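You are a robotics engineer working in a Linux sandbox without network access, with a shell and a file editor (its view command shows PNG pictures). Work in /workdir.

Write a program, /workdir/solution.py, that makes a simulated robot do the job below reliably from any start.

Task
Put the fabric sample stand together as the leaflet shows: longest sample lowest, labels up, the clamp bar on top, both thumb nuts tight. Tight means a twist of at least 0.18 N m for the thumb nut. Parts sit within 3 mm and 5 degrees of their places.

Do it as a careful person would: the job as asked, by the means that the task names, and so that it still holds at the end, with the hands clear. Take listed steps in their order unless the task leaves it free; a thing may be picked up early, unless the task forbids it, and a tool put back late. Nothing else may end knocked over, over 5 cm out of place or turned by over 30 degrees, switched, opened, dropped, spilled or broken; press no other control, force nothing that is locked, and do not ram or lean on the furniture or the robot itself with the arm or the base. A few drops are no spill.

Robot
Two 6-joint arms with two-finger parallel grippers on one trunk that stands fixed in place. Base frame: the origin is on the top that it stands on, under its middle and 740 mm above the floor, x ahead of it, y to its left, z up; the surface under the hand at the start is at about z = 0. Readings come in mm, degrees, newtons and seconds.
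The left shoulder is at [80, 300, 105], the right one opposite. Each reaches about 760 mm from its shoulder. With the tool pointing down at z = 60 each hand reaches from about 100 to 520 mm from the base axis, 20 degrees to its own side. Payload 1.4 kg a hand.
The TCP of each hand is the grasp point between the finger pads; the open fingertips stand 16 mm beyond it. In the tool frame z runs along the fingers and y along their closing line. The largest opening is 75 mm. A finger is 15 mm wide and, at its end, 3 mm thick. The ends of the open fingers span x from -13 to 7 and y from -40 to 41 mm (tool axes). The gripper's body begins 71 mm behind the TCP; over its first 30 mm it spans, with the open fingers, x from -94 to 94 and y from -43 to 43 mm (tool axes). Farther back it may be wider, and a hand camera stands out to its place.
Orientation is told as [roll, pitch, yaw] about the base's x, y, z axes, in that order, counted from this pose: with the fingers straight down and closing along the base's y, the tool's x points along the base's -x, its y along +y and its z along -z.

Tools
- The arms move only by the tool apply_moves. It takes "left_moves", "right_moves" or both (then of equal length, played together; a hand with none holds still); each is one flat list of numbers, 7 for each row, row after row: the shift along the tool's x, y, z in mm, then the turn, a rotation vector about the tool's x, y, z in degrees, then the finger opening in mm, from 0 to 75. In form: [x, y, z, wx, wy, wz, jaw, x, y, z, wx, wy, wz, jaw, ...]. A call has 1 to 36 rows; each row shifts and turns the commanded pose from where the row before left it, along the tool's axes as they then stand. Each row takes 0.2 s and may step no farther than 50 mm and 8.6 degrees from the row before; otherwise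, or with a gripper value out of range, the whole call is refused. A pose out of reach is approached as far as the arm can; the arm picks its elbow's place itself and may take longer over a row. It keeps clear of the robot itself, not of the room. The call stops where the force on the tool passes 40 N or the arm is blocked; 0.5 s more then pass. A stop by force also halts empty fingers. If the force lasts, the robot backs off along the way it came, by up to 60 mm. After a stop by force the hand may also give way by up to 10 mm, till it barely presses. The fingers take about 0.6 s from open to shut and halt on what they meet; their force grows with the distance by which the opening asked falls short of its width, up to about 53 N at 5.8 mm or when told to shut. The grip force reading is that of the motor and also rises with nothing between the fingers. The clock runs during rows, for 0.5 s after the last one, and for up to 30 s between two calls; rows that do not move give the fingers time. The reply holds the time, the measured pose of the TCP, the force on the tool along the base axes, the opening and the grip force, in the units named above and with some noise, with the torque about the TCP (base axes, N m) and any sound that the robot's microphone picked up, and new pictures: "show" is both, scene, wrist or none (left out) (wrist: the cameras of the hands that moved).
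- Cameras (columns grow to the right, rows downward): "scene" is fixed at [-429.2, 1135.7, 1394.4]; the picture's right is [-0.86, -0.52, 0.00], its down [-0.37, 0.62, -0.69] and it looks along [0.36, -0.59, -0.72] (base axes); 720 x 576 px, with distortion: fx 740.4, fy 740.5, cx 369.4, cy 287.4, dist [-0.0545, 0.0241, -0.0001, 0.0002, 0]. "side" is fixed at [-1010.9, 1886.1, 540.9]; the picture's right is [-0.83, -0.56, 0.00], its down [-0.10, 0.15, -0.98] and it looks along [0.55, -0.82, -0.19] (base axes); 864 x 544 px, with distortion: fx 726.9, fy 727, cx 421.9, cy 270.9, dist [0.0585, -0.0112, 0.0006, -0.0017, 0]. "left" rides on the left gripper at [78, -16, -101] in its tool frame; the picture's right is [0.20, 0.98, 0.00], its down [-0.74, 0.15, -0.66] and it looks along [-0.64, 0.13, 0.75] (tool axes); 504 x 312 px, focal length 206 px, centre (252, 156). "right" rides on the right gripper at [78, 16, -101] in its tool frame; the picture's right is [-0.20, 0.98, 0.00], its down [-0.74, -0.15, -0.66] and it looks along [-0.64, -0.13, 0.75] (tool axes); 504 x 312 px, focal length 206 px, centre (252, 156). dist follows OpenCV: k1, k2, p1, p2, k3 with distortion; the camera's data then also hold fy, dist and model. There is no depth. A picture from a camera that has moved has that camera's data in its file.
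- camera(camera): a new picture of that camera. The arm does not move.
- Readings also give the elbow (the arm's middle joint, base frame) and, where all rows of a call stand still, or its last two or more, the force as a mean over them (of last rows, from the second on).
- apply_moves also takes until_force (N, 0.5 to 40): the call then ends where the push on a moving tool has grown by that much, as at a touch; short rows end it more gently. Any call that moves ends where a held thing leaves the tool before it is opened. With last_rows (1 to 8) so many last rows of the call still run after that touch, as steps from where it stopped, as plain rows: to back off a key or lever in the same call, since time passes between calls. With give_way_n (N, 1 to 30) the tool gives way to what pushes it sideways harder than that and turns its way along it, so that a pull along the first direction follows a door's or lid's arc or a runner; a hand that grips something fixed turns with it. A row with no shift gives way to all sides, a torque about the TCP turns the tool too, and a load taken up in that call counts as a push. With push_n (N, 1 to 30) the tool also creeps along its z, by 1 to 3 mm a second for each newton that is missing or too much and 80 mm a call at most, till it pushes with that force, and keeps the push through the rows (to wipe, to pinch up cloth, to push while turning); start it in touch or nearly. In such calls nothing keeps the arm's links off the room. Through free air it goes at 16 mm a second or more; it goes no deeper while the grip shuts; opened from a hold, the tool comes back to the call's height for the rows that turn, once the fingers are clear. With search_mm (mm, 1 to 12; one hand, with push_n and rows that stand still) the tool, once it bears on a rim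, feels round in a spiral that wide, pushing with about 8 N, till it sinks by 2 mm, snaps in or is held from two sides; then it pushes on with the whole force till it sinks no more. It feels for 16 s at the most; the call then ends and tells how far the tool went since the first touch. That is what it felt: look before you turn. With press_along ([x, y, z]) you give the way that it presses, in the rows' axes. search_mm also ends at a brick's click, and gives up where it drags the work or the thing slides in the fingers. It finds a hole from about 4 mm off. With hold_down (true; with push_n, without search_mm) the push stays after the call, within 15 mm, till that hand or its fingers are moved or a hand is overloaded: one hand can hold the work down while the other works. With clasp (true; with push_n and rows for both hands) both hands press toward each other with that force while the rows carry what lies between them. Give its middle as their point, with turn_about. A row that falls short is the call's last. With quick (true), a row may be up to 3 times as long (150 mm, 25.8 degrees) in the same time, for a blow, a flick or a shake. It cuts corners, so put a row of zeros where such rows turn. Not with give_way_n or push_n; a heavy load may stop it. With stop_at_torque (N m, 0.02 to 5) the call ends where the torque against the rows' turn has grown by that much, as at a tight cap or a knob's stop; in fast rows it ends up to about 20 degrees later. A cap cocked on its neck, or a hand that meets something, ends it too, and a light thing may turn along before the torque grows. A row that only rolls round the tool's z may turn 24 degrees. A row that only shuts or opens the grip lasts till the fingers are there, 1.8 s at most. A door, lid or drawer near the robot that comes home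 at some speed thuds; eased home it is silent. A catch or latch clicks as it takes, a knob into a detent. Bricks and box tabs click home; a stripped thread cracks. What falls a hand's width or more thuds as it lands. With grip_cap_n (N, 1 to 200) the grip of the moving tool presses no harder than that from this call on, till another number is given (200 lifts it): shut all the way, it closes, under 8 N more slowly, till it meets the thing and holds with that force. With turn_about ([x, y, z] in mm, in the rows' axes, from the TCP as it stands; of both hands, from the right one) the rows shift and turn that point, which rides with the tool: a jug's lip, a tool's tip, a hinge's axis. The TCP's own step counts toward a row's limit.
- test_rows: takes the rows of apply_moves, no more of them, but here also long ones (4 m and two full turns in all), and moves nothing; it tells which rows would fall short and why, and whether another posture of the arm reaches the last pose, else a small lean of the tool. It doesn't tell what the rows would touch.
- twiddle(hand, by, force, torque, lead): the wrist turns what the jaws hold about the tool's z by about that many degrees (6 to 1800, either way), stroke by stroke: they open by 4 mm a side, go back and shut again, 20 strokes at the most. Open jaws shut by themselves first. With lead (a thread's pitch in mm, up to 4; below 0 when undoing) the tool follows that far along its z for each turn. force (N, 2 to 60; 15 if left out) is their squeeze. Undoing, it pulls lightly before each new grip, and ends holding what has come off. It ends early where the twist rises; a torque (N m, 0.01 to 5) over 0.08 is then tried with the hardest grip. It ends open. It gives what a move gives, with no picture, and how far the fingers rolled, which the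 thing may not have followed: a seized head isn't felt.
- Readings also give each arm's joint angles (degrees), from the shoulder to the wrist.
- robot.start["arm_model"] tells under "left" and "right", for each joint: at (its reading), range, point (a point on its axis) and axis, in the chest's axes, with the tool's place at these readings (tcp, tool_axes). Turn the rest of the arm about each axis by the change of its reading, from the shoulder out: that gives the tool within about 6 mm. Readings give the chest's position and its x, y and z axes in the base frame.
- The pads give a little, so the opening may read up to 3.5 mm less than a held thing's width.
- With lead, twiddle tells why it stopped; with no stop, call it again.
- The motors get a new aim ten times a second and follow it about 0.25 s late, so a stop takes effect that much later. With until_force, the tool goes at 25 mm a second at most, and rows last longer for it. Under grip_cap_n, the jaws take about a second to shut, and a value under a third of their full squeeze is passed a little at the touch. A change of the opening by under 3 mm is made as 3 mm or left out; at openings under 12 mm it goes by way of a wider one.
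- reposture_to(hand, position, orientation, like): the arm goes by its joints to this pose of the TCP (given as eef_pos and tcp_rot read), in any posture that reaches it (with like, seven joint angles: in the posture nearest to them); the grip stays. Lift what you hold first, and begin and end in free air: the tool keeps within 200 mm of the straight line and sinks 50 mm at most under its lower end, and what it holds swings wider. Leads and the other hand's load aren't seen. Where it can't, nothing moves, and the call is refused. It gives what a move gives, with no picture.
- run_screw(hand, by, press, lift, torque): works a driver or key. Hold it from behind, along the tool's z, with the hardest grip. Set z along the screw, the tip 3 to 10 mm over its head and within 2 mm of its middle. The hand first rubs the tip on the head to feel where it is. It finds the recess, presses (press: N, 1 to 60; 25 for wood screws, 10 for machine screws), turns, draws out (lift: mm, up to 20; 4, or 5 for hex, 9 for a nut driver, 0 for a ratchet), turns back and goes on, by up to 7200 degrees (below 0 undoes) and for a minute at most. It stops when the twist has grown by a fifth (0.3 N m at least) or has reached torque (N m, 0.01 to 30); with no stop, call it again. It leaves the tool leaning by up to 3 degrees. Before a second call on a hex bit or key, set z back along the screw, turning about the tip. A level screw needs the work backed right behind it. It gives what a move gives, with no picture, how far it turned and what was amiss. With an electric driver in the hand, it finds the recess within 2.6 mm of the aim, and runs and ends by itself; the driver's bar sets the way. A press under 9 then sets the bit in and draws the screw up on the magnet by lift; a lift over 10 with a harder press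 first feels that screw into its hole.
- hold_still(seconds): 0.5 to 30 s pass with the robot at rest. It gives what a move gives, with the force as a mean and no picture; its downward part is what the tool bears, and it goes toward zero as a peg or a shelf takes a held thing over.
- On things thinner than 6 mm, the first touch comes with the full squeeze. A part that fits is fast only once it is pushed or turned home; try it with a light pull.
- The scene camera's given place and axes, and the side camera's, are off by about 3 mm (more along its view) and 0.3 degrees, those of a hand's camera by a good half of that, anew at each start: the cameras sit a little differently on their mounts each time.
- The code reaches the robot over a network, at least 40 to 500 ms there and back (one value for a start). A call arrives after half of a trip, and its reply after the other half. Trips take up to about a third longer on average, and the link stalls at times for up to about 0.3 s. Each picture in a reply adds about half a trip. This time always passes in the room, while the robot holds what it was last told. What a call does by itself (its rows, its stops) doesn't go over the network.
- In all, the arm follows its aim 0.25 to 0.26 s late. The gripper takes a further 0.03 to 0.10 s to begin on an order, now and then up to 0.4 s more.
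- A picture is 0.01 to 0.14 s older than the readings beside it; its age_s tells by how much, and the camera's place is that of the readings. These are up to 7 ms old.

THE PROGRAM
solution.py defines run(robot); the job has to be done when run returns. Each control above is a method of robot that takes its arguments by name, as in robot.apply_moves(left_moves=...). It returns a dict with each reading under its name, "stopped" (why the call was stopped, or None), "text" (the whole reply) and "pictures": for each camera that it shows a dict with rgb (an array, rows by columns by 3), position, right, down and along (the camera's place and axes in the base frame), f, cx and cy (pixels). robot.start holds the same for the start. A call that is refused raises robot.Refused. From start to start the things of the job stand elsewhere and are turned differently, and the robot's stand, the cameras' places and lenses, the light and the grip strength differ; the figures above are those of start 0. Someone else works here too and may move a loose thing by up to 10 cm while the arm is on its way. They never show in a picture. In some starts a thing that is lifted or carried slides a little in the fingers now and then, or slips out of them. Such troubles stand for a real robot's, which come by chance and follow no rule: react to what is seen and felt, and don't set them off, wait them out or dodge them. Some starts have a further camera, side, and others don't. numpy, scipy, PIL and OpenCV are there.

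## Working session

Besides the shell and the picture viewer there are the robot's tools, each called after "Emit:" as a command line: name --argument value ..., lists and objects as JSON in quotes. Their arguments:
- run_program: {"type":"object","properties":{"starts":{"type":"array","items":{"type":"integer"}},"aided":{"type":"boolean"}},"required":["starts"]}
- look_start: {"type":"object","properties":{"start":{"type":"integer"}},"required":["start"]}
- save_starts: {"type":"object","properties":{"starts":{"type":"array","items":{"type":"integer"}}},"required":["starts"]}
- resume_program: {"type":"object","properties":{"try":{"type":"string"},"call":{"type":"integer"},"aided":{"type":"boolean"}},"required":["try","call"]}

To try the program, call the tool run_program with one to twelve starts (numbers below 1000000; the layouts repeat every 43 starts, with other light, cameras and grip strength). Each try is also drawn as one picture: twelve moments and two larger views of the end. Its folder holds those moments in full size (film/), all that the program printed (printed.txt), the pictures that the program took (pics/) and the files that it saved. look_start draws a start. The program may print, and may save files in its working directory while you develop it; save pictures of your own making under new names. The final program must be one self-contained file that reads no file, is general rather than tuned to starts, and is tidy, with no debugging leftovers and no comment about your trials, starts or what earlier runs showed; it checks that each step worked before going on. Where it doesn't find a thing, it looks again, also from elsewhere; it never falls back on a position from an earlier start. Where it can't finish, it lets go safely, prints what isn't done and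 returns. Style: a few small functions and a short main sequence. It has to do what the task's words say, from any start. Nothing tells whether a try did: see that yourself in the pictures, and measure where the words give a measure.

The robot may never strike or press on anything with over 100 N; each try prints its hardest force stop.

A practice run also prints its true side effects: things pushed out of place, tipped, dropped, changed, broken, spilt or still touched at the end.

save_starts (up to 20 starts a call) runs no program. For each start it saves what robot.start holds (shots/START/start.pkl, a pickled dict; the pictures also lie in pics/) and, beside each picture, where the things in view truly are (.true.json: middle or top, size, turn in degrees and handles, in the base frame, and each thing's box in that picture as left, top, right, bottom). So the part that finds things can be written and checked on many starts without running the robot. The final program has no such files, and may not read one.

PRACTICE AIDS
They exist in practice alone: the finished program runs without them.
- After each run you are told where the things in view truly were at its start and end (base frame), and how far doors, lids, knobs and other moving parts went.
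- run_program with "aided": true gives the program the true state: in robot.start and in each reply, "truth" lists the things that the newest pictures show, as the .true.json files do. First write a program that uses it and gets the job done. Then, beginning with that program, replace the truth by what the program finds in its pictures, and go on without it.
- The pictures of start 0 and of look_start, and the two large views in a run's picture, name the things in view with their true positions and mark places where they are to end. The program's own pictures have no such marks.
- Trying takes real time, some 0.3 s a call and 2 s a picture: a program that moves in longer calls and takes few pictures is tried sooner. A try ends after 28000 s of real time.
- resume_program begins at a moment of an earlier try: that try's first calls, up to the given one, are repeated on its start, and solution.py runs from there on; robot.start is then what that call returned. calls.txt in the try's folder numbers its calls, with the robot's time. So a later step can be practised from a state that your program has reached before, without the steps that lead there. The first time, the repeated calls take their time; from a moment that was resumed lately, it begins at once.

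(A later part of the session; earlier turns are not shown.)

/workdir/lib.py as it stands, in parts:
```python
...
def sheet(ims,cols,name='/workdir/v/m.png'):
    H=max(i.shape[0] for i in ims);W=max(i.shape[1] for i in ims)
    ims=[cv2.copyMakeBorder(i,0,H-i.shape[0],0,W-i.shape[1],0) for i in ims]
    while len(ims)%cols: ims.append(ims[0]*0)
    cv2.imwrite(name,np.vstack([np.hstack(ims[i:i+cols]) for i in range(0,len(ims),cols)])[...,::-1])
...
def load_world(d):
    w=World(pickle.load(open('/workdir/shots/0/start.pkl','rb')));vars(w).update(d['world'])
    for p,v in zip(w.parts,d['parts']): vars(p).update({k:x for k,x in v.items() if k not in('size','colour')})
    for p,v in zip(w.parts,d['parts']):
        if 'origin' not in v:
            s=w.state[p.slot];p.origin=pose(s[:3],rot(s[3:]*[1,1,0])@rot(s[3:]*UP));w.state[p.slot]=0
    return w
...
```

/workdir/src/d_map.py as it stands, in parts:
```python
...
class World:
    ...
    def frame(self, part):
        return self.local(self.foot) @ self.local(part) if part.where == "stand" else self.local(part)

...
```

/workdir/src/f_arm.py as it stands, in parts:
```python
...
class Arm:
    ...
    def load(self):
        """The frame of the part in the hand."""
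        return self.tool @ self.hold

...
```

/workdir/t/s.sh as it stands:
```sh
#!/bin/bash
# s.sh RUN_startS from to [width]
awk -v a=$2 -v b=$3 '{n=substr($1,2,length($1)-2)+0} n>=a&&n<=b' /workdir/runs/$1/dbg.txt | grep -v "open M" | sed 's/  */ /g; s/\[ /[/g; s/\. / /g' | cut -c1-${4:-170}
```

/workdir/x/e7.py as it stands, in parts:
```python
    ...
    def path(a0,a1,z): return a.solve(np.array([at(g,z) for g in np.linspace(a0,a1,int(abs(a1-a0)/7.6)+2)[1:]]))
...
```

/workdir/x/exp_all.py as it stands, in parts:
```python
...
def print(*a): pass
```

Emit:
run_program --starts '[513,514,515,517,521,524,527,530,533,534,538,553]' --aided true

```text
start 513: the program ran to its end; ended at 1236 s after 518 calls; force stops 0; side effects: none; picture: runs/043_start513/film.png
truly, at the start (base frame, mm): fabric sample middle [628.0, -226.0, 4.0], turned 136.0 degrees; fabric sample middle [281.0, -5.0, 4.0], turned -42.0 degrees; fabric sample middle [130.0, 158.0, 4.0], turned -22.0 degrees; fabric sample middle [539.0, -135.0, 4.0], turned -27.0 degrees; fabric sample middle [253.0, 80.0, 4.0], turned -46.0 degrees; fabric sample middle [781.0, -271.0, 4.0], turned 36.0 degrees; fabric sample middle [440.0, -470.0, 4.0], turned -131.0 degrees; clamp bar middle [254.0, -250.0, 5.0], turned -51.0 degrees; thumb nut middle [199.0, -172.0, 9.0], turned -51.0 degrees; thumb nut middle [397.0, 139.0, 9.0], turned 58.0 degrees; sample stand foot middle [385.0, -81.0, 49.0], turned -45.0 degrees; sample stand leaflet middle [607.0, 141.0, 133.0], turned -45.0 degrees
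truly, at the end (base frame, mm): fabric sample middle [384.0, -84.0, 24.0], turned -45.0 degrees; fabric sample middle [390.0, -76.0, 32.0], turned -45.0 degrees; fabric sample middle [397.0, -69.0, 40.0], turned -45.0 degrees; fabric sample middle [405.0, -61.0, 48.0], turned -45.0 degrees; fabric sample middle [413.0, -54.0, 56.0], turned -45.0 degrees; fabric sample middle [420.0, -46.0, 64.0], turned -45.0 degrees; fabric sample middle [428.0, -40.0, 72.0], turned -45.0 degrees; clamp bar middle [436.0, -31.0, 81.0], turned -45.0 degrees; thumb nut middle [546.0, 56.0, 14.0], turned 165.0 degrees; thumb nut middle [397.0, 139.0, 9.0], turned 58.0 degrees; sample stand leaflet middle [611.0, 144.0, 133.0], turned -45.0 degrees; sample stand foot middle [385.0, -81.0, 49.0], turned -45.0 degrees

start 514: the program ran to its end; ended at 1378 s after 596 calls; force stops 0; side effects: none; picture: runs/043_start514/film.png
truly, at the start (base frame, mm): fabric sample middle [413.0, -351.0, 4.0], turned -74.0 degrees; fabric sample middle [194.0, 71.0, 4.0], turned 114.0 degrees; fabric sample middle [275.0, 351.0, 4.0], turned 111.0 degrees; fabric sample middle [430.0, -208.0, 4.0], turned -82.0 degrees; fabric sample middle [539.0, 223.0, 4.0], turned -100.0 degrees; fabric sample middle [388.0, -480.0, 4.0], turned 94.0 degrees; fabric sample middle [176.0, -428.0, 4.0], turned 87.0 degrees; clamp bar middle [176.0, -199.0, 5.0], turned -93.0 degrees; thumb nut middle [478.0, 89.0, 9.0], turned -164.0 degrees; thumb nut middle [424.0, 41.0, 9.0], turned 86.0 degrees; sample stand foot middle [365.0, -80.0, 49.0], turned -90.0 degrees; sample stand leaflet middle [683.0, -101.0, 133.0], turned -91.0 degrees; model tree middle [340.0, 720.0, 32.0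], turned -90.0 degrees; model trunk middle [475.0, 720.0, 16.0], turned -90.0 degrees
truly, at the end (base frame, mm): fabric sample middle [362.0, -80.0, 24.0], turned -90.0 degrees; fabric sample middle [373.0, -81.0, 32.0], turned -89.0 degrees; fabric sample middle [383.0, -81.0, 40.0], turned -89.0 degrees; fabric sample middle [394.0, -81.0, 48.0], turned -89.0 degrees; fabric sample middle [405.0, -81.0, 56.0], turned -89.0 degrees; fabric sample middle [414.0, -81.0, 64.0], turned -89.0 degrees; fabric sample middle [425.0, -81.0, 71.0], turned -89.0 degrees; clamp bar middle [436.0, -80.0, 80.0], turned -90.0 degrees; thumb nut middle [478.0, 89.0, 9.0], turned -164.0 degrees; thumb nut middle [457.0, -72.0, 100.0], turned 80.0 degrees; sample stand leaflet middle [683.0, -101.0, 133.0], turned -91.0 degrees; sample stand foot middle [365.0, -80.0, 49.0], turned -90.0 degrees; model armchair middle [255.0, 720.0, 26.0], turned -90.0 degrees; model tree middle [340.0, 720.0, 32.0], turned -90.0 degrees; model side table middle [340.0, 805.0, 23.0], turned -90.0 degrees; model trunk middle [475.0, 720.0, 16.0], turned -90.0 degrees

start 515: the program ran to its end; ended at 1815 s after 756 calls; force stops 0; side effects: none; picture: runs/043_start515/film.png
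truly, at the start (base frame, mm): fabric sample middle [343.0, -119.0, 4.0], turned -74.0 degrees; fabric sample middle [342.0, 134.0, 4.0], turned -86.0 degrees; fabric sample middle [269.0, 452.0, 4.0], turned 160.0 degrees; fabric sample middle [534.0, -295.0, 4.0], turned -94.0 degrees; fabric sample middle [512.0, 386.0, 4.0], turned -169.0 degrees; fabric sample middle [205.0, -434.0, 4.0], turned 148.0 degrees; fabric sample middle [259.0, -281.0, 4.0], turned -116.0 degrees; clamp bar middle [114.0, -21.0, 5.0], turned 0.0 degrees; thumb nut middle [133.0, 194.0, 9.0], turned 175.0 degrees; thumb nut middle [273.0, 235.0, 9.0], turned -178.0 degrees; sample stand foot middle [315.0, 20.0, 49.0], turned -90.0 degrees; sample stand leaflet middle [602.0, -8.0, 133.0], turned -92.0 degrees
truly, at the end (base frame, mm): fabric sample middle [311.0, 19.0, 24.0], turned -89.0 degrees; fabric sample middle [323.0, 20.0, 32.0], turned -90.0 degrees; fabric sample middle [334.0, 20.0, 40.0], turned -89.0 degrees; fabric sample middle [344.0, 20.0, 48.0], turned -90.0 degrees; fabric sample middle [355.0, 20.0, 56.0], turned -90.0 degrees; fabric sample middle [365.0, 20.0, 64.0], turned -89.0 degrees; fabric sample middle [374.0, 20.0, 72.0], turned -89.0 degrees; clamp bar middle [385.0, 21.0, 81.0], turned -90.0 degrees; thumb nut middle [357.0, 20.0, 100.0], turned 176.0 degrees; thumb nut middle [415.0, 20.0, 100.0], turned -164.0 degrees; model armchair middle [205.0, 820.0, 26.0], turned -90.0 degrees; model tree middle [290.0, 820.0, 32.0], turned -90.0 degrees; model trunk middle [425.0, 820.0, 16.0], turned -90.0 degrees

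start 517: the program ran to its end; ended at 1104 s after 471 calls; force stops 0; side effects: none; picture: runs/043_start517/film.png
truly, at the start (base frame, mm): fabric sample middle [307.0, -271.0, 4.0], turned -85.0 degrees; fabric sample middle [313.0, 112.0, 4.0], turned -84.0 degrees; fabric sample middle [296.0, 357.0, 4.0], turned -126.0 degrees; fabric sample middle [466.0, -163.0, 4.0], turned 105.0 degrees; fabric sample middle [429.0, 213.0, 4.0], turned -80.0 degrees; fabric sample middle [154.0, -409.0, 4.0], turned -164.0 degrees; fabric sample middle [508.0, -434.0, 4.0], turned 69.0 degrees; clamp bar middle [276.0, -180.0, 5.0], turned 106.0 degrees; thumb nut middle [102.0, 182.0, 9.0], turned 171.0 degrees; thumb nut middle [502.0, 55.0, 9.0], turned 63.0 degrees; sample stand foot middle [365.0, -30.0, 49.0], turned -90.0 degrees; sample stand leaflet middle [686.0, -22.0, 133.0], turned -89.0 degrees
truly, at the end (base frame, mm): fabric sample middle [361.0, -29.0, 24.0], turned -90.0 degrees; fabric sample middle [372.0, -29.0, 32.0], turned -90.0 degrees; fabric sample middle [384.0, -30.0, 40.0], turned -90.0 degrees; fabric sample middle [393.0, -30.0, 48.0], turned -89.0 degrees; fabric sample middle [405.0, -29.0, 56.0], turned -90.0 degrees; fabric sample middle [414.0, -30.0, 64.0], turned -90.0 degrees; fabric sample middle [425.0, -30.0, 72.0], turned -90.0 degrees; clamp bar middle [435.0, -30.0, 81.0], turned 90.0 degrees; thumb nut middle [407.0, -30.0, 100.0], turned -145.0 degrees; thumb nut middle [465.0, -30.0, 100.0], turned 49.0 degrees

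start 521: the program ran to its end; ended at 1177 s after 485 calls; force stops 0; side effects: none; picture: runs/043_start521/film.png
truly, at the start (base frame, mm): fabric sample middle [349.0, -119.0, 4.0], turned -86.0 degrees; fabric sample middle [296.0, 249.0, 4.0], turned -85.0 degrees; fabric sample middle [412.0, 477.0, 4.0], turned -93.0 degrees; fabric sample middle [452.0, 21.0, 4.0], turned -92.0 degrees; fabric sample middle [375.0, 381.0, 4.0], turned -99.0 degrees; fabric sample middle [551.0, -217.0, 4.0], turned 4.0 degrees; fabric sample middle [239.0, -242.0, 4.0], turned -53.0 degrees; clamp bar middle [116.0, 53.0, 5.0], turned 39.0 degrees; thumb nut middle [216.0, 498.0, 9.0], turned -162.0 degrees; thumb nut middle [527.0, 295.0, 9.0], turned -142.0 degrees; sample stand foot middle [365.0, 120.0, 49.0], turned -90.0 degrees; sample stand leaflet middle [687.0, 193.0, 133.0], turned -89.0 degrees
truly, at the end (base frame, mm): fabric sample middle [361.0, 120.0, 24.0], turned -89.0 degrees; fabric sample middle [373.0, 120.0, 32.0], turned -90.0 degrees; fabric sample middle [384.0, 120.0, 40.0], turned -90.0 degrees; fabric sample middle [394.0, 120.0, 48.0], turned -90.0 degrees; fabric sample middle [404.0, 120.0, 56.0], turned -89.0 degrees; fabric sample middle [414.0, 120.0, 64.0], turned -90.0 degrees; fabric sample middle [426.0, 121.0, 72.0], turned -90.0 degrees; clamp bar middle [436.0, 120.0, 81.0], turned 91.0 degrees; thumb nut middle [216.0, 498.0, 9.0], turned -162.0 degrees; thumb nut middle [324.0, -487.0, 12.0], turned 90.0 degrees; sample stand foot middle [365.0, 120.0, 49.0], turned -90.0 degrees

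start 524: the program ran to its end; ended at 750 s after 332 calls; force stops 0; side effects: none; picture: runs/043_start524/film.png
truly, at the start (base frame, mm): fabric sample middle [399.0, -424.0, 4.0], turned 116.0 degrees; fabric sample middle [344.0, 152.0, 4.0], turned 78.0 degrees; fabric sample middle [204.0, 367.0, 4.0], turned 16.0 degrees; fabric sample middle [418.0, -86.0, 4.0], turned -88.0 degrees; fabric sample middle [430.0, 248.0, 4.0], turned -85.0 degrees; fabric sample middle [465.0, -267.0, 4.0], turned 53.0 degrees; fabric sample middle [227.0, -398.0, 4.0], turned -172.0 degrees; clamp bar middle [275.0, -204.0, 5.0], turned 38.0 degrees; thumb nut middle [173.0, 100.0, 9.0], turned -120.0 degrees; thumb nut middle [495.0, 178.0, 9.0], turned -96.0 degrees; sample stand foot middle [365.0, 20.0, 49.0], turned -90.0 degrees; sample stand leaflet middle [667.0, 52.0, 133.0], turned -86.0 degrees
truly, at the end (base frame, mm): fabric sample middle [362.0, 20.0, 24.0], turned -90.0 degrees; fabric sample middle [372.0, 20.0, 32.0], turned -90.0 degrees; fabric sample middle [384.0, 20.0, 40.0], turned -90.0 degrees; fabric sample middle [393.0, 19.0, 48.0], turned -90.0 degrees; fabric sample middle [405.0, 20.0, 56.0], turned -90.0 degrees; fabric sample middle [415.0, 20.0, 64.0], turned -90.0 degrees; fabric sample middle [425.0, 20.0, 72.0], turned -90.0 degrees; clamp bar middle [436.0, 19.0, 81.0], turned 91.0 degrees; thumb nut middle [465.0, 19.0, 100.0], turned -150.0 degrees; thumb nut middle [407.0, 20.0, 100.0], turned -124.0 degrees; model armchair middle [255.0, 820.0, 26.0], turned -90.0 degrees; model tree middle [340.0, 820.0, 32.0], turned -90.0 degrees

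start 527: the program ran to its end; ended at 1472 s after 523 calls; force stops 0; side effects: none; picture: runs/043_start527/film.png
truly, at the start (base frame, mm): fabric sample middle [303.0, -118.0, 4.0], turned -90.0 degrees; fabric sample middle [294.0, 278.0, 4.0], turned -85.0 degrees; fabric sample middle [220.0, 520.0, 4.0], turned -48.0 degrees; fabric sample middle [408.0, -2.0, 4.0], turned -68.0 degrees; fabric sample middle [355.0, 366.0, 4.0], turned -89.0 degrees; fabric sample middle [542.0, -204.0, 4.0], turned -87.0 degrees; fabric sample middle [267.0, -269.0, 4.0], turned -6.0 degrees; clamp bar middle [205.0, -4.0, 5.0], turned 74.0 degrees; thumb nut middle [67.0, 137.0, 9.0], turned -107.0 degrees; thumb nut middle [494.0, 138.0, 9.0], turned 18.0 degrees; sample stand foot middle [315.0, 120.0, 49.0], turned -90.0 degrees; sample stand leaflet middle [631.0, 129.0, 133.0], turned -89.0 degrees
truly, at the end (base frame, mm): fabric sample middle [312.0, 120.0, 24.0], turned -90.0 degrees; fabric sample middle [322.0, 120.0, 32.0], turned -90.0 degrees; fabric sample middle [333.0, 119.0, 40.0], turned -90.0 degrees; fabric sample middle [343.0, 119.0, 48.0], turned -89.0 degrees; fabric sample middle [354.0, 119.0, 56.0], turned -90.0 degrees; fabric sample middle [365.0, 120.0, 64.0], turned -90.0 degrees; fabric sample middle [375.0, 119.0, 72.0], turned -90.0 degrees; clamp bar middle [387.0, 119.0, 81.0], turned 90.0 degrees; thumb nut middle [67.0, 137.0, 9.0], turned -107.0 degrees; thumb nut middle [409.0, 157.0, 29.0], turned 15.0 degrees; sample stand foot middle [315.0, 120.0, 49.0], turned -90.0 degrees; sample stand leaflet middle [631.0, 129.0, 133.0], turned -89.0 degrees

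start 530: the program ran to its end; ended at 1515 s after 676 calls; force stops 0; side effects: none; picture: runs/043_start530/film.png
truly, at the start (base frame, mm): fabric sample middle [353.0, -576.0, 4.0], turned 169.0 degrees; fabric sample middle [133.0, -122.0, 4.0], turned 23.0 degrees; fabric sample middle [341.0, 235.0, 4.0], turned -59.0 degrees; fabric sample middle [423.0, -354.0, 4.0], turned -74.0 degrees; fabric sample middle [382.0, -3.0, 4.0], turned 74.0 degrees; fabric sample middle [484.0, -621.0, 4.0], turned -139.0 degrees; fabric sample middle [125.0, -422.0, 4.0], turned -8.0 degrees; clamp bar middle [213.0, -298.0, 5.0], turned 74.0 degrees; thumb nut middle [447.0, 94.0, 9.0], turned 107.0 degrees; thumb nut middle [249.0, 123.0, 9.0], turned -81.0 degrees; model tree middle [340.0, 620.0, 32.0], turned -90.0 degrees; model trunk middle [475.0, 620.0, 16.0], turned -90.0 degrees; model armchair middle [255.0, 620.0, 26.0], turned -90.0 degrees; sample stand foot middle [365.0, -180.0, 49.0], turned -90.0 degrees; model side table middle [340.0, 705.0, 23.0], turned -90.0 degrees
truly, at the end (base frame, mm): fabric sample middle [362.0, -177.0, 24.0], turned -90.0 degrees; fabric sample middle [373.0, -178.0, 32.0], turned -89.0 degrees; fabric sample middle [382.0, -177.0, 40.0], turned -89.0 degrees; fabric sample middle [392.0, -177.0, 48.0], turned -89.0 degrees; fabric sample middle [403.0, -177.0, 56.0], turned -90.0 degrees; fabric sample middle [414.0, -178.0, 64.0], turned -89.0 degrees; fabric sample middle [424.0, -177.0, 72.0], turned -89.0 degrees; clamp bar middle [436.0, -177.0, 81.0], turned 91.0 degrees; thumb nut middle [465.0, -177.0, 100.0], turned 78.0 degrees; thumb nut middle [407.0, -177.0, 100.0], turned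 -171.0 degrees; model armchair middle [255.0, 620.0, 26.0], turned -90.0 degrees; model tree middle [340.0, 620.0, 32.0], turned -90.0 degrees; model side table middle [340.0, 705.0, 23.0], turned -90.0 degrees; model coffee table middle [255.0, 755.0, 20.0], turned -90.0 degrees; sample stand foot middle [365.0, -178.0, 49.0], turned -89.0 degrees; model trunk middle [475.0, 620.0, 16.0], turned -90.0 degrees

start 533: the program ran to its end; ended at 1740 s after 697 calls; force stops 0; side effects: none; picture: runs/043_start533/film.png
truly, at the start (base frame, mm): fabric sample middle [315.0, -393.0, 4.0], turned -95.0 degrees; fabric sample middle [375.0, -30.0, 4.0], turned -92.0 degrees; fabric sample middle [474.0, 186.0, 4.0], turned 90.0 degrees; fabric sample middle [425.0, -292.0, 4.0], turned 99.0 degrees; fabric sample middle [357.0, 76.0, 4.0], turned 75.0 degrees; fabric sample middle [353.0, -603.0, 4.0], turned -12.0 degrees; fabric sample middle [134.0, -483.0, 4.0], turned -93.0 degrees; clamp bar middle [549.0, -553.0, 5.0], turned 98.0 degrees; thumb nut middle [530.0, -52.0, 9.0], turned 168.0 degrees; thumb nut middle [377.0, -94.0, 9.0], turned -122.0 degrees; sample stand foot middle [365.0, -180.0, 49.0], turned -90.0 degrees; sample stand leaflet middle [685.0, -179.0, 133.0], turned -90.0 degrees; model tree middle [340.0, 620.0, 32.0], turned -90.0 degrees; model trunk middle [475.0, 620.0, 16.0], turned -90.0 degrees; model armchair middle [255.0, 620.0, 26.0], turned -90.0 degrees; model side table middle [340.0, 705.0, 23.0], turned -90.0 degrees
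truly, at the end (base frame, mm): fabric sample middle [363.0, -181.0, 24.0], turned -90.0 degrees; fabric sample middle [372.0, -180.0, 32.0], turned -90.0 degrees; fabric sample middle [383.0, -180.0, 40.0], turned -90.0 degrees; fabric sample middle [393.0, -180.0, 48.0], turned -90.0 degrees; fabric sample middle [405.0, -180.0, 56.0], turned -90.0 degrees; fabric sample middle [414.0, -180.0, 64.0], turned -90.0 degrees; fabric sample middle [425.0, -179.0, 72.0], turned -90.0 degrees; clamp bar middle [436.0, -180.0, 81.0], turned 90.0 degrees; thumb nut middle [407.0, -180.0, 100.0], turned 168.0 degrees; thumb nut middle [465.0, -180.0, 100.0], turned -151.0 degrees; model armchair middle [255.0, 620.0, 26.0], turned -90.0 degrees; model tree middle [340.0, 620.0, 32.0], turned -90.0 degrees; model side table middle [340.0, 705.0, 23.0], turned -90.0 degrees; model trunk middle [475.0, 620.0, 16.0], turned -90.0 degrees; sample stand foot middle [365.0, -180.0, 49.0], turned -90.0 degrees

start 534: the program ran to its end; ended at 959 s after 446 calls; force stops 0; side effects: none; picture: runs/043_start534/film.png
truly, at the start (base frame, mm): fabric sample middle [577.0, -300.0, 4.0], turned -43.0 degrees; fabric sample middle [335.0, 10.0, 4.0], turned -34.0 degrees; fabric sample middle [191.0, 181.0, 4.0], turned 107.0 degrees; fabric sample middle [528.0, -171.0, 4.0], turned -51.0 degrees; fabric sample middle [264.0, 79.0, 4.0], turned -40.0 degrees; fabric sample middle [771.0, -252.0, 4.0], turned 117.0 degrees; fabric sample middle [349.0, -549.0, 4.0], turned -20.0 degrees; clamp bar middle [254.0, -346.0, 5.0], turned -159.0 degrees; thumb nut middle [148.0, -143.0, 9.0], turned 100.0 degrees; thumb nut middle [175.0, -42.0, 9.0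], turned -142.0 degrees; sample stand foot middle [385.0, -152.0, 49.0], turned -45.0 degrees; sample stand leaflet middle [561.0, 125.0, 133.0], turned -44.0 degrees
truly, at the end (base frame, mm): fabric sample middle [384.0, -155.0, 24.0], turned -44.0 degrees; fabric sample middle [392.0, -147.0, 32.0], turned -44.0 degrees; fabric sample middle [398.0, -139.0, 40.0], turned -45.0 degrees; fabric sample middle [407.0, -132.0, 48.0], turned -45.0 degrees; fabric sample middle [414.0, -124.0, 56.0], turned -45.0 degrees; fabric sample middle [421.0, -117.0, 64.0], turned -45.0 degrees; fabric sample middle [428.0, -109.0, 71.0], turned -45.0 degrees; clamp bar middle [435.0, -102.0, 80.0], turned -46.0 degrees; thumb nut middle [458.0, -64.0, 98.0], turned 160.0 degrees; thumb nut middle [175.0, -42.0, 9.0], turned -142.0 degrees; sample stand leaflet middle [561.0, 125.0, 133.0], turned -44.0 degrees; sample stand foot middle [386.0, -152.0, 49.0], turned -45.0 degrees; model trunk middle [-103.0, 491.0, 16.0], turned -45.0 degrees

start 538: the program ran to its end; ended at 1211 s after 549 calls; force stops 0; side effects: none; picture: runs/043_start538/film.png
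truly, at the start (base frame, mm): fabric sample middle [315.0, -418.0, 4.0], turned -78.0 degrees; fabric sample middle [326.0, -56.0, 4.0], turned 83.0 degrees; fabric sample middle [167.0, 62.0, 4.0], turned 109.0 degrees; fabric sample middle [414.0, -301.0, 4.0], turned 79.0 degrees; fabric sample middle [422.0, 85.0, 4.0], turned -82.0 degrees; fabric sample middle [521.0, -565.0, 4.0], turned 138.0 degrees; fabric sample middle [246.0, -608.0, 4.0], turned -119.0 degrees; clamp bar middle [238.0, -312.0, 5.0], turned -81.0 degrees; thumb nut middle [148.0, -74.0, 9.0], turned -166.0 degrees; thumb nut middle [490.0, -93.0, 9.0], turned -127.0 degrees; sample stand foot middle [365.0, -180.0, 49.0], turned -90.0 degrees; sample stand leaflet middle [670.0, -216.0, 133.0], turned -95.0 degrees; model trunk middle [475.0, 620.0, 16.0], turned -90.0 degrees
truly, at the end (base frame, mm): fabric sample middle [362.0, -181.0, 24.0], turned -90.0 degrees; fabric sample middle [372.0, -180.0, 32.0], turned -90.0 degrees; fabric sample middle [383.0, -180.0, 40.0], turned -90.0 degrees; fabric sample middle [393.0, -180.0, 48.0], turned -90.0 degrees; fabric sample middle [404.0, -180.0, 56.0], turned -90.0 degrees; fabric sample middle [414.0, -180.0, 64.0], turned -90.0 degrees; fabric sample middle [425.0, -180.0, 72.0], turned -91.0 degrees; clamp bar middle [436.0, -180.0, 81.0], turned -90.0 degrees; thumb nut middle [465.0, -180.0, 100.0], turned 48.0 degrees; thumb nut middle [407.0, -180.0, 100.0], turned 85.0 degrees; model coffee table middle [255.0, 755.0, 20.0], turned -90.0 degrees; sample stand foot middle [365.0, -180.0, 49.0], turned -90.0 degrees

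start 553: the program ran to its end; ended at 980 s after 438 calls; force stops 0; side effects: none; picture: runs/043_start553/film.png
truly, at the start (base frame, mm): fabric sample middle [401.0, -203.0, 4.0], turned -92.0 degrees; fabric sample middle [379.0, 137.0, 4.0], turned -96.0 degrees; fabric sample middle [531.0, 399.0, 4.0], turned 97.0 degrees; fabric sample middle [453.0, -109.0, 4.0], turned -92.0 degrees; fabric sample middle [428.0, 233.0, 4.0], turned -79.0 degrees; fabric sample middle [535.0, -357.0, 4.0], turned 104.0 degrees; fabric sample middle [259.0, -340.0, 4.0], turned -28.0 degrees; clamp bar middle [196.0, -199.0, 5.0], turned -133.0 degrees; thumb nut middle [544.0, 92.0, 9.0], turned -90.0 degrees; thumb nut middle [127.0, 241.0, 9.0], turned -11.0 degrees; sample stand foot middle [365.0, 20.0, 49.0], turned -90.0 degrees; sample stand leaflet middle [685.0, 10.0, 133.0], turned -91.0 degrees
truly, at the end (base frame, mm): fabric sample middle [361.0, 19.0, 24.0], turned -89.0 degrees; fabric sample middle [373.0, 20.0, 32.0], turned -89.0 degrees; fabric sample middle [382.0, 20.0, 40.0], turned -89.0 degrees; fabric sample middle [394.0, 20.0, 48.0], turned -89.0 degrees; fabric sample middle [405.0, 20.0, 56.0], turned -89.0 degrees; fabric sample middle [415.0, 20.0, 64.0], turned -89.0 degrees; fabric sample middle [424.0, 20.0, 72.0], turned -89.0 degrees; clamp bar middle [436.0, 20.0, 81.0], turned -90.0 degrees; thumb nut middle [407.0, 20.0, 100.0], turned -96.0 degrees; thumb nut middle [465.0, 20.0, 100.0], turned -153.0 degrees; model tree middle [340.0, 820.0, 32.0], turned -90.0 degrees
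```

```bash
cd /workdir; cp -r src src_bak_2310; cat t/ev.sh; for s in 513 514 521 527 534; do echo "=== $s"; awk '/DONE clamp/{f=1} f' runs/043_start$s/dbg.txt | grep -E "DROP|fell|PLAN|TROUBLE|ATTITUDE|turned|DONE|END|Error|limit" | cut -c1-190 | head -32; done
```

```text
#!/bin/bash
# ev.sh RUN start [n]
grep -E "fell|PLAN|turned|FORCED|DONE|TROUBLE|ATTIT|SKIP|Error" /workdir/runs/$1_start$2/dbg.txt | grep -v "dropped" | sed 's/  */ /g; s/\[ /[/g; s/\. / /g; s/array//g; s/PLAN t=[0-9]* //; s/ sample//; s/thumb nut//; s/\.[0-9]//g; s/TROUBLE/T/' | cut -c1-${4:-110} | awk '/fell|FORCED/{p=1} /DONE/{if(p)print "   DONE"; p=0} p' | tail -${3:-30}
=== 513
[423] DONE clamp bar [([436.0, -31.0, 81.0], -45.0, 0)]
[423] PLAN t=1483 first thumb nut [ 197.6 -172.5    0.    -0. ] ('mount', 'left', 0.7, array([  0.4,  -1.4,   0. , 105. ]), 28, array([100. ,   0. ,  91.5, -15. ]))
[438] DROP first thumb nut [458.1  -6.9 119.   30. ]
[439]    fell [([529.0, 61.0, 14.0], 126.0, 90), ([397.0, 139.0, 9.0], 58.0, 0)]
[439] TROUBLE dropped first
[454]   ATTITUDE 3 None [([529.0, 61.0, 14.0], 126.0, 90), ([397.0, 139.0, 9.0], 58.0, 0)]
[454] TROUBLE the first thumb nut isn't where it was
[465]   ATTITUDE 3 (array([530.5,  60.8,  10.7]), array([ 0.,  0., 10.])) [([529.0, 61.0, 14.0], 126.0, 90), ([397.0, 139.0, 9.0], 58.0, 0)]
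[465] PLAN t=1569 first thumb nut [530.5  60.8   0.    0. ] ('mount', 'left', 3.2, array([   1.6,    0.4,    0. , -165. ]), 33, array([ 100. ,    0. ,   91.5, -105. ]))
[471] TROUBLE the fingers didn't get down beside the first thumb nut
[479]   ATTITUDE 3 (array([528.4,  60.7,  11.3]), array([ 0.,  0., 10.])) [([529.0, 61.0, 14.0], 126.0, 90), ([397.0, 139.0, 9.0], 58.0, 0)]
[479] PLAN t=1592 first thumb nut [528.4  60.7   3.    0. ] ('mount', 'left', 3.4, array([  1.4,  -0.4,   0. , 165. ]), 28, array([100. ,   0. ,  91.5, -75. ]))
[487] TROUBLE the fingers didn't close on the first thumb nut as they should
[494] TROUBLE neither arm can get near the first thumb nut
[496] TROUBLE neither arm can get near the first thumb nut
[498] TROUBLE neither arm can get near the first thumb nut
[500] TROUBLE neither arm can get near the first thumb nut
[502] TROUBLE neither arm can get near the first thumb nut
[504] TROUBLE neither arm can get near the first thumb nut
[506] TROUBLE neither arm can get near the first thumb nut
[508] TROUBLE neither arm can get near the first thumb nut
[510] TROUBLE neither arm can get near the first thumb nut
[512] TROUBLE neither arm can get near the first thumb nut
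[514] TROUBLE neither arm can get near the first thumb nut
[516] TROUBLE neither arm can get near the first thumb nut
[518] TROUBLE the first thumb nut can't be fitted
    if time.time()-T0>LIMIT or R.troubles>14: raise RuntimeError('dev limit')
RuntimeError: dev limit
[518] END t=1639 clock 1236.3 [('left', array([-0.7,  0.8, -0.5,  2.6,  2.8,  0.7])), ('right', array([-0.1,  0.9,  0.1,  0.3,  0.6, -0.9]))]
=== 514
[460] DONE clamp bar [([435.0, -80.0, 81.0], -89.0, 0)]
[460] PLAN t=1726 first thumb nut [423.6  43.5   0.   -0. ] ('mount', 'right', 0.3, array([   0.9,    0.5,    0. , -150. ]), 20, array([100. ,   0. ,  91.5,   0. ]))
[474] DROP first thumb nut [459.6 -72.3 100.6   0.3]
[475]    fell [([478.0, 89.0, 9.0], -164.0, 0), ([457.0, -71.0, 100.0], 80.0, 40)]
[475] TROUBLE dropped first
[515]   ATTITUDE 3 None [([478.0, 89.0, 9.0], -164.0, 0), ([457.0, -71.0, 100.0], 80.0, 40)]
[515] TROUBLE the first thumb nut isn't where it was
[526]   ATTITUDE 3 (array([302.9, -71.8,  53. ]), array([ 0.,  0., 10.])) [([478.0, 89.0, 9.0], -164.0, 0), ([457.0, -71.0, 100.0], 80.0, 40)]
[526] PLAN t=1875 first thumb nut [302.9 -71.8  44.7   0. ] ('turn', 'left', 11.2, array([  1.9,  -0.5,   6.1, 165. ]), 42, array([264.5,   1.9,   5.9, -59.6]))
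[532] TROUBLE the fingers didn't close on the first thumb nut as they should
[541]   ATTITUDE 3 (array([303.9, -64.8,  46.5]), array([ 0.,  0., 10.])) [([478.0, 89.0, 9.0], -164.0, 0), ([457.0, -71.0, 100.0], 79.0, 41)]
[541] PLAN t=1908 first thumb nut [303.9 -64.8  38.2   0. ] ('turn', 'right', 12.4, array([  0.3,  -0.9,   5.5, -30. ]), 18, array([267.1,   1.5,   6.1, -72.6]))
[547] TROUBLE the fingers didn't close on the first thumb nut as they should
[556]   ATTITUDE 3 (array([300.9, -67.3,  42. ]), array([ -0.,  -0., -10.])) [([478.0, 89.0, 9.0], -164.0, 0), ([457.0, -72.0, 100.0], 80.0, 41)]
[556] PLAN t=1946 first thumb nut [300.9 -67.3  33.7   0. ] None
[556] TROUBLE neither arm can get at the first thumb nut
[574] TROUBLE neither arm can get near the first thumb nut
[576] TROUBLE neither arm can get near the first thumb nut
[578] TROUBLE neither arm can get near the first thumb nut
[580] TROUBLE neither arm can get near the first thumb nut
[582] TROUBLE neither arm can get near the first thumb nut
[584] TROUBLE neither arm can get near the first thumb nut
[586] TROUBLE neither arm can get near the first thumb nut
[588] TROUBLE neither arm can get near the first thumb nut
[590] TROUBLE neither arm can get near the first thumb nut
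[592] TROUBLE neither arm can get near the first thumb nut
[594] TROUBLE neither arm can get near the first thumb nut
[596] TROUBLE the first thumb nut can't be fitted
    if time.time()-T0>LIMIT or R.troubles>14: raise RuntimeError('dev limit')
RuntimeError: dev limit
[596] END t=2007 clock 1377.7 [('left', array([ 0.1,  0.3,  0.2,  0. , -0.7,  6.4])), ('right', array([-0.2,  0.7,  0.6, -0.2, -0. ,  0.1]))]
=== 521
[414] DONE clamp bar [([436.0, 120.0, 81.0], 91.0, 0)]
[414] PLAN t=1776 first thumb nut [525.1 296.    0.    0. ] ('mount', 'left', 0.2, array([  1.,   0.,   0., 180.]), 20, array([100. ,   0. ,  91.5, -30. ]))
[427] DROP first thumb nut [456.8 114.4 117.3 -30. ] [-1.5 -9.5 20.6]
[428]    fell [([216.0, 498.0, 9.0], -162.0, 0), ([402.0, -218.0, 14.0], -106.0, 90)]
[428] TROUBLE dropped first
[455] TROUBLE neither arm can get near the first thumb nut
[457] TROUBLE neither arm can get near the first thumb nut
[459] TROUBLE neither arm can get near the first thumb nut
[461] TROUBLE neither arm can get near the first thumb nut
[463] TROUBLE neither arm can get near the first thumb nut
[465] TROUBLE neither arm can get near the first thumb nut
[467] TROUBLE neither arm can get near the first thumb nut
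[469] TROUBLE neither arm can get near the first thumb nut
[471] TROUBLE neither arm can get near the first thumb nut
[473] TROUBLE neither arm can get near the first thumb nut
[475] TROUBLE neither arm can get near the first thumb nut
[477] TROUBLE neither arm can get near the first thumb nut
[479] TROUBLE neither arm can get near the first thumb nut
[481] TROUBLE neither arm can get near the first thumb nut
[483] TROUBLE neither arm can get near the first thumb nut
[485] TROUBLE the first thumb nut can't be fitted
    if time.time()-T0>LIMIT or R.troubles>14: raise RuntimeError('dev limit')
RuntimeError: dev limit
[485] END t=1884 clock 1176.9 [('left', array([ 0.5,  1.2, -0.2,  4.9, -1.7, -1.3])), ('right', array([-0.2,  0.4, -0.2, -1.2,  0.8,  1.9]))]
=== 527
[430] DONE clamp bar [([386.0, 120.0, 81.0], 91.0, 0)]
[430] PLAN t=1984 first thumb nut [493.2 146.3   0.    0.5] ('mount', 'left', 0.2, array([  0.6,  -0.4,   0. , 150. ]), 15, array([100. ,   0. ,  91.5,   0. ]))
[442] DROP first thumb nut [408.6 162.9 114.9  -0.7]
[443]    fell [([67.0, 137.0, 9.0], -107.0, 0), ([410.0, 163.0, 29.0], 18.0, 0)]
[443] TROUBLE dropped first
[454]   ATTITUDE 3 (array([408.8, 163.4,  28.3]), array([ 0.,  0., 10.])) [([67.0, 137.0, 9.0], -107.0, 0), ([410.0, 163.0, 29.0], 18.0, 0)]
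[454] PLAN t=2018 first thumb nut [408.8 163.4  20.    0. ] ('mount', 'left', 2.6, array([-0., -1.,  0., 90.]), 20, array([100. ,   0. ,  91.5,  60. ]))
[462] TROUBLE the fingers didn't close on the first thumb nut as they should
[471]   ATTITUDE 3 (array([407.6, 158.5,  29.3]), array([ 0.,  0., 10.])) [([67.0, 137.0, 9.0], -107.0, 0), ([409.0, 157.0, 29.0], 15.0, 0)]
[471] PLAN t=2056 first thumb nut [407.6 158.5  21.    0. ] ('mount', 'left', 4.6, array([ -0. ,  -0.4,   0. , -90. ]), 8, array([100. ,   0. ,  91.5, 135. ]))
[475] TROUBLE the first thumb nut isn't where it was
[486]   ATTITUDE 3 None [([67.0, 137.0, 9.0], -107.0, 0), ([409.0, 157.0, 29.0], 15.0, 0)]
[486] TROUBLE the first thumb nut isn't where it was
[497]   ATTITUDE 3 (array([407.3, 158.7,  30.4]), array([ 0.,  0., 10.])) [([67.0, 137.0, 9.0], -107.0, 0), ([409.0, 157.0, 29.0], 15.0, 0)]
[497] PLAN t=2096 first thumb nut [407.3 158.7  22.1   0. ] ('mount', 'left', 4.5, array([-0. , -1.9,  0. , 90. ]), 38, array([100. ,   0. ,  91.5,  60. ]))
[499] TROUBLE the first thumb nut has been moved
[501] TROUBLE neither arm can get near the first thumb nut
[503] TROUBLE neither arm can get near the first thumb nut
[505] TROUBLE neither arm can get near the first thumb nut
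[507] TROUBLE neither arm can get near the first thumb nut
[509] TROUBLE neither arm can get near the first thumb nut
[511] TROUBLE neither arm can get near the first thumb nut
[513] TROUBLE neither arm can get near the first thumb nut
[515] TROUBLE neither arm can get near the first thumb nut
[517] TROUBLE neither arm can get near the first thumb nut
[519] TROUBLE neither arm can get near the first thumb nut
[521] TROUBLE neither arm can get near the first thumb nut
[523] TROUBLE the first thumb nut can't be fitted
    if time.time()-T0>LIMIT or R.troubles>14: raise RuntimeError('dev limit')
RuntimeError: dev limit
[523] END t=2116 clock 1471.9 [('left', array([ 0.4, -0. , -0.2, -2.6, -2.7,  1.8])), ('right', array([ 0.7,  0.3, -0.1,  3.9, -1.8, -1.8]))]
=== 534
[320] DONE clamp bar [([436.0, -102.0, 81.0], -44.0, 0)]
[320] PLAN t=1143 first thumb nut [ 146.  -143.2    0.     0. ] ('mount', 'right', 1.0, array([ -0.9,   0.5,   0. , -30. ]), 20, array([ 100. ,    0. ,   91.5, -165. ]))
[328] TROUBLE the fingers didn't close on the first thumb nut as they should
[339]   ATTITUDE 3 (array([ 145.8, -143.3,    8.3]), array([ 0.,  0., 10.])) [([147.0, -143.0, 9.0], 101.0, 0), ([175.0, -42.0, 9.0], -142.0, 0)]
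[339] PLAN t=1186 first thumb nut [ 145.8 -143.3    0.     0. ] ('mount', 'right', 1.1, array([  0.8,   0. ,   0. , 180. ]), 15, array([100. ,   0. ,  91.5, -15. ]))
[354] DROP first thumb nut [457.6 -72.5 109.4  29.9] [ 7.9  6.3 13.2]
[355]    fell [([460.0, -67.0, 100.0], 136.0, 33), ([175.0, -42.0, 9.0], -142.0, 0)]
[355] TROUBLE dropped first
[391]   ATTITUDE 3 (array([458.8, -65.9,  99.7]), array([ 0.,  0., 10.])) [([460.0, -67.0, 100.0], 136.0, 33), ([175.0, -42.0, 9.0], -142.0, 0)]
[391] PLAN t=1365 first thumb nut [458.8 -65.9  91.4   0. ] ('mount', 'right', 0.7, array([   0.9,    0.5,    0. , -150. ]), 20, array([100. ,   0. ,  91.5, -45. ]))
[399] TROUBLE the fingers didn't close on the first thumb nut as they should
[410]   ATTITUDE 3 (array([455. , -63.3,  99.8]), array([ 0.,  0., 10.])) [([458.0, -65.0, 99.0], 136.0, 31), ([175.0, -42.0, 9.0], -142.0, 0)]
[410] PLAN t=1405 first thumb nut [455.  -63.3  91.5   0. ] ('mount', 'right', 1.0, array([   0.3,    1. ,    0. , -105. ]), 20, array([100. ,   0. ,  91.5, -90. ]))
[416] TROUBLE the first thumb nut has been moved
[422] TROUBLE neither arm can get near the first thumb nut
[424] TROUBLE neither arm can get near the first thumb nut
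[426] TROUBLE neither arm can get near the first thumb nut
[428] TROUBLE neither arm can get near the first thumb nut
[430] TROUBLE neither arm can get near the first thumb nut
[432] TROUBLE neither arm can get near the first thumb nut
[434] TROUBLE neither arm can get near the first thumb nut
[436] TROUBLE neither arm can get near the first thumb nut
[438] TROUBLE neither arm can get near the first thumb nut
[440] TROUBLE neither arm can get near the first thumb nut
[442] TROUBLE neither arm can get near the first thumb nut
[444] TROUBLE neither arm can get near the first thumb nut
[446] TROUBLE the first thumb nut can't be fitted
    if time.time()-T0>LIMIT or R.troubles>14: raise RuntimeError('dev limit')
RuntimeError: dev limit
[446] END t=1451 clock 958.9 [('left', array([-0.1,  0.5, -0.2, -0.4,  0.4,  1.1])), ('right', array([-0.8,  0.9, -0.3,  1.8,  3.5,  0.3]))]
```

```bash
cd /workdir; export OMP_NUM_THREADS=1 OPENBLAS_NUM_THREADS=1
cat > /tmp/n1.py <<'E'
import sys;sys.path.insert(0,'/workdir')
from lib import *
for s,ns in ((513,(479,487,494,500)),(514,(475,515,526,574)),(521,(428,455,459)),(527,(497,499,501,505)),(534,(410,416,422,426))):
    for f in sorted(glob.glob(f'runs/043_start{s}/ck*.pkl')):
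        n=int(f[-8:-4])
        if n>=ns[0]-2 and n<=ns[-1]:
            w=load_world(pickle.load(open(f,'rb')));p=w.parts[-2]
            print(s,n,p.where,p.fallen,w.frame(p)[:3,3],round(np.degrees(np.arccos(min(1,w.frame(p)[2,2])))),len(p.tried),np.sqrt(np.diag(w.covariance)[p.slot]))
E
python3 /tmp/n1.py; t/s.sh 043_start534 410 426 | cut -c1-200;  t/s.sh 043_start527 497 503 | cut -c1-200
```

```text
513 490 table True [530.85  61.48   1.22] 5 11 [1.73 1.33 1.14 2.89 3.26 1.46]
513 496 table True [744.02  47.15  -1.5 ] 4 13 [17.27  5.73  6.79  4.79  5.44  7.31]
513 498 table True [744.02  47.15  -1.5 ] 4 13 [17.27  5.73  6.79  4.79  5.44  7.31]
513 500 table True [744.02  47.15  -1.5 ] 4 13 [17.27  5.73  6.79  4.79  5.44  7.31]
514 477 lost True [459.75 -72.28 100.44] 1 0 [15.  15.  20.   8.   8.   7.5]
514 480 lost True [459.75 -72.28 100.44] 1 0 [15.  15.  20.   8.   8.   7.5]
514 483 lost True [459.75 -72.28 100.44] 1 0 [15.  15.  20.   8.   8.   7.5]
514 486 lost True [459.75 -72.28 100.44] 1 0 [15.  15.  20.   8.   8.   7.5]
514 491 lost True [459.75 -72.28 100.44] 1 0 [15.  15.  20.   8.   8.   7.5]
514 496 lost True [459.75 -72.28 100.44] 1 0 [15.  15.  20.   8.   8.   7.5]
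514 499 lost True [459.75 -72.28 100.44] 1 0 [15.  15.  20.   8.   8.   7.5]
514 502 lost True [459.75 -72.28 100.44] 1 0 [15.  15.  20.   8.   8.   7.5]
514 505 table True [521.18 -16.59  66.19] 4 0 [26.68 20.05 13.98  6.37  6.44  8.02]
514 517 lost True [521.14 -16.58  66.18] 4 3 [26.68 20.05 13.98  6.37  6.44  8.02]
514 520 table True [299.66 -81.54  75.75] 3 3 [2.04 2.54 3.14 5.8  4.29 5.19]
514 535 table True [302.89 -71.84  44.73] 0 7 [ 3.   3.  20.   8.   8.   1.5]
514 550 table True [303.89 -64.84  38.23] 0 11 [ 3.   3.  20.   8.   8.   1.5]
514 558 lost True [300.89 -67.34  33.73] 0 14 [ 3.   3.  20.   8.   8.   1.5]
514 561 lost True [300.89 -67.34  33.73] 0 14 [ 3.   3.  20.   8.   8.   1.5]
514 564 lost True [300.89 -67.34  33.73] 0 14 [ 3.   3.  20.   8.   8.   1.5]
514 567 lost True [300.89 -67.34  33.73] 0 14 [ 3.   3.  20.   8.   8.   1.5]
514 570 table True [508.94 -41.55  66.51] 8 14 [28.64 15.8  13.91  6.97  7.02  8.82]
521 430 lost True [457.01 113.99 117.69] 0 0 [15.  15.  20.   8.   8.   7.5]
521 433 lost True [457.01 113.99 117.69] 0 0 [15.  15.  20.   8.   8.   7.5]
521 436 lost True [457.01 113.99 117.69] 0 0 [15.  15.  20.   8.   8.   7.5]
521 439 lost True [457.01 113.99 117.69] 0 0 [15.  15.  20.   8.   8.   7.5]
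521 442 lost True [457.01 113.99 117.69] 0 0 [15.  15.  20.   8.   8.   7.5]
521 445 lost True [457.01 113.99 117.69] 0 0 [15.  15.  20.   8.   8.   7.5]
521 448 lost True [457.01 113.99 117.69] 0 0 [15.  15.  20.   8.   8.   7.5]
521 453 table True [ 272.72 -399.62   54.54] 12 0 [16.02 27.59 17.28  7.79  7.8   9.51]
521 457 table True [ 305.56 -453.06   23.62] 11 1 [2.86 5.44 4.1  4.37 4.94 5.29]
521 459 table True [ 305.56 -453.06   23.62] 11 1 [2.86 5.44 4.1  4.37 4.94 5.29]
527 501 table True [720.58  25.68   8.21] 13 15 [14.02 11.56  5.98  6.    5.66  7.39]
527 503 table True [720.58  25.68   8.21] 13 15 [14.02 11.56  5.98  6.    5.66  7.39]
527 505 table True [720.58  25.68   8.21] 13 15 [14.02 11.56  5.98  6.    5.66  7.39]
534 418 table True [468.16 -14.23  36.89] 3 8 [4.03 9.28 8.38 6.06 6.   6.75]
534 424 table True [665.59 130.8   -1.23] 15 10 [12.17  3.39  5.49  3.33  3.31  5.26]
534 426 table True [665.59 130.8   -1.23] 15 10 [12.17  3.39  5.49  3.33  3.31  5.26]
[410] obs left dcam 0.7 0.0 clam firs? | lost 
[410] ATTITUDE 3 (array([455 , -63.3, 99.8]), array([0., 0., 10.])) [([458.0, -65.0, 99.0], 136.0, 31), ([175.0, -42.0, 9.0], -142.0, 0)]
[410] PLAN t=1405 first thumb nut [455 -63.3 91.5 0 ] ('mount', 'right', 1.0, array([0.3, 1 , 0 , -105 ]), 20, array([100 , 0 , 91.5, -90 ]))
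[414] obs right dcam 0.6 0.0 clam? firs | lost 
[416] REPLACE first thumb nut [12.5 52.5 -54.4 4.7 -1.6 -0.1]
[416] obs right dcam 0.4 0.1 clam firs | lost 
[416] TROUBLE the first thumb nut has been moved
[420] obs right dcam 0.6 0.1 clam firs? | lost 
[422] REPLACE first thumb nut [197.2 144.7 -37.6 -7.1 10.8 0.3]
[422] obs right dcam 0.7 0.1 foot clam firs | lost 
[422] TROUBLE neither arm can get near the first thumb nut
[424] TROUBLE neither arm can get near the first thumb nut
[426] TROUBLE neither arm can get near the first thumb nut
[497] obs left dcam 0.2 0.1 foot clam | lost 
[497] ATTITUDE 3 (array([407.3, 158.7, 30.4]), array([0., 0., 10.])) [([67.0, 137.0, 9.0], -107.0, 0), ([409.0, 157.0, 29.0], 15.0, 0)]
[497] PLAN t=2096 first thumb nut [407.3 158.7 22.1 0 ] ('mount', 'left', 4.5, array([-0 , -1.9, 0 , 90 ]), 38, array([100 , 0 , 91.5, 60 ]))
[499] REPLACE first thumb nut [315.7 -135 -15.1 -5.9 -10.8 -0 ]
[499] obs left dcam 0.4 0.1 foot clam firs | lost 
[499] TROUBLE the first thumb nut has been moved
[501] TROUBLE neither arm can get near the first thumb nut
[503] TROUBLE neither arm can get near the first thumb nut
```

```bash
cd /workdir; export OMP_NUM_THREADS=1 OPENBLAS_NUM_THREADS=1
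t/s.sh 043_start513 487 494 | cut -c1-150; t/s.sh 043_start514 503 526 | cut -c1-150; t/s.sh 043_start521 450 455 | cut -c1-150
python3 - <<'E'
import cv2,sys;sys.path.insert(0,'/workdir')
from lib import *
fs=[(527,499),(534,416),(534,422),(513,494),(514,519),(521,455)]
ims=[]
for s,n in fs:
    f=[x for k in (0,-1,-2,1) for x in glob.glob(f'runs/043_start{s}/d{n+k:04d}.jpg')][0];print(f)
    im=cv2.imread(f)[...,::-1];ims.append(cv2.resize(im,(756,int(im.shape[0]*756/im.shape[1]))))
sheet(ims,2)
E
```

```text
[487] HELD-BAD d [2.2 0.4 2.7 -0.1 0.1 -0.1] [12 0.2] holes 0 tip [2.9 -0.8 4.8] load [532.9 60.6 4 0 ] [([539.0, 57.0, 14.0], 121.0, 85), ([397.0, 13
[487] TROUBLE the fingers didn't close on the first thumb nut as they should
[492] obs left dcam 0.0 0.0 firs? | lost 
[494] REPLACE first thumb nut [212 -14.1 -2.3 -3.1 -1.9 -0.1]
[494] obs left dcam 0.3 0.1 foot clam firs | lost 
[494] TROUBLE neither arm can get near the first thumb nut
[504] obs right dcam 0.1 0.1 foot clam firs | lost 
[505] obs scene dcam 0.0 0.0 foot clam firs? seco | lost 
[507] obs right dcam 0.0 0.0 | lost 
[511] obs left dcam 0.5 0.1 clam firs? | lost 
[515] obs right dcam 0.8 0.1 firs? seco | lost 
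[515] ATTITUDE 3 None [([478.0, 89.0, 9.0], -164.0, 0), ([457.0, -71.0, 100.0], 80.0, 40)]
[515] TROUBLE the first thumb nut isn't where it was
[519] obs right dcam 0.2 0.1 foot clam firs | lost 
[520] obs scene dcam 0.0 0.0 foot clam firs seco | lost 
[522] obs right dcam 0.2 0.1 foot clam firs? seco | lost 
[524] obs right dcam 0.2 0.1 foot clam firs? | lost 
[526] obs right dcam 0.8 0.2 foot clam? firs? seco | lost 
[526] ATTITUDE 3 (array([302.9, -71.8, 53 ]), array([0., 0., 10.])) [([478.0, 89.0, 9.0], -164.0, 0), ([457.0, -71.0, 100.0], 80.0, 40)]
[526] PLAN t=1875 first thumb nut [302.9 -71.8 44.7 0 ] ('turn', 'left', 11.2, array([1.9, -0.5, 6.1, 165 ]), 42, array([264.5, 1.9, 5.9, -59.6]))
[452] obs right dcam 0.0 0.0 foot? | lost firs
[453] obs scene dcam 0.0 0.0 foot firs seco | lost 
[455] obs right dcam 0.3 0.0 firs | lost 
[455] TROUBLE neither arm can get near the first thumb nut
runs/043_start527/d0499.jpg
runs/043_start534/d0416.jpg
runs/043_start534/d0422.jpg
runs/043_start513/d0494.jpg
runs/043_start514/d0519.jpg
runs/043_start521/d0455.jpg
```

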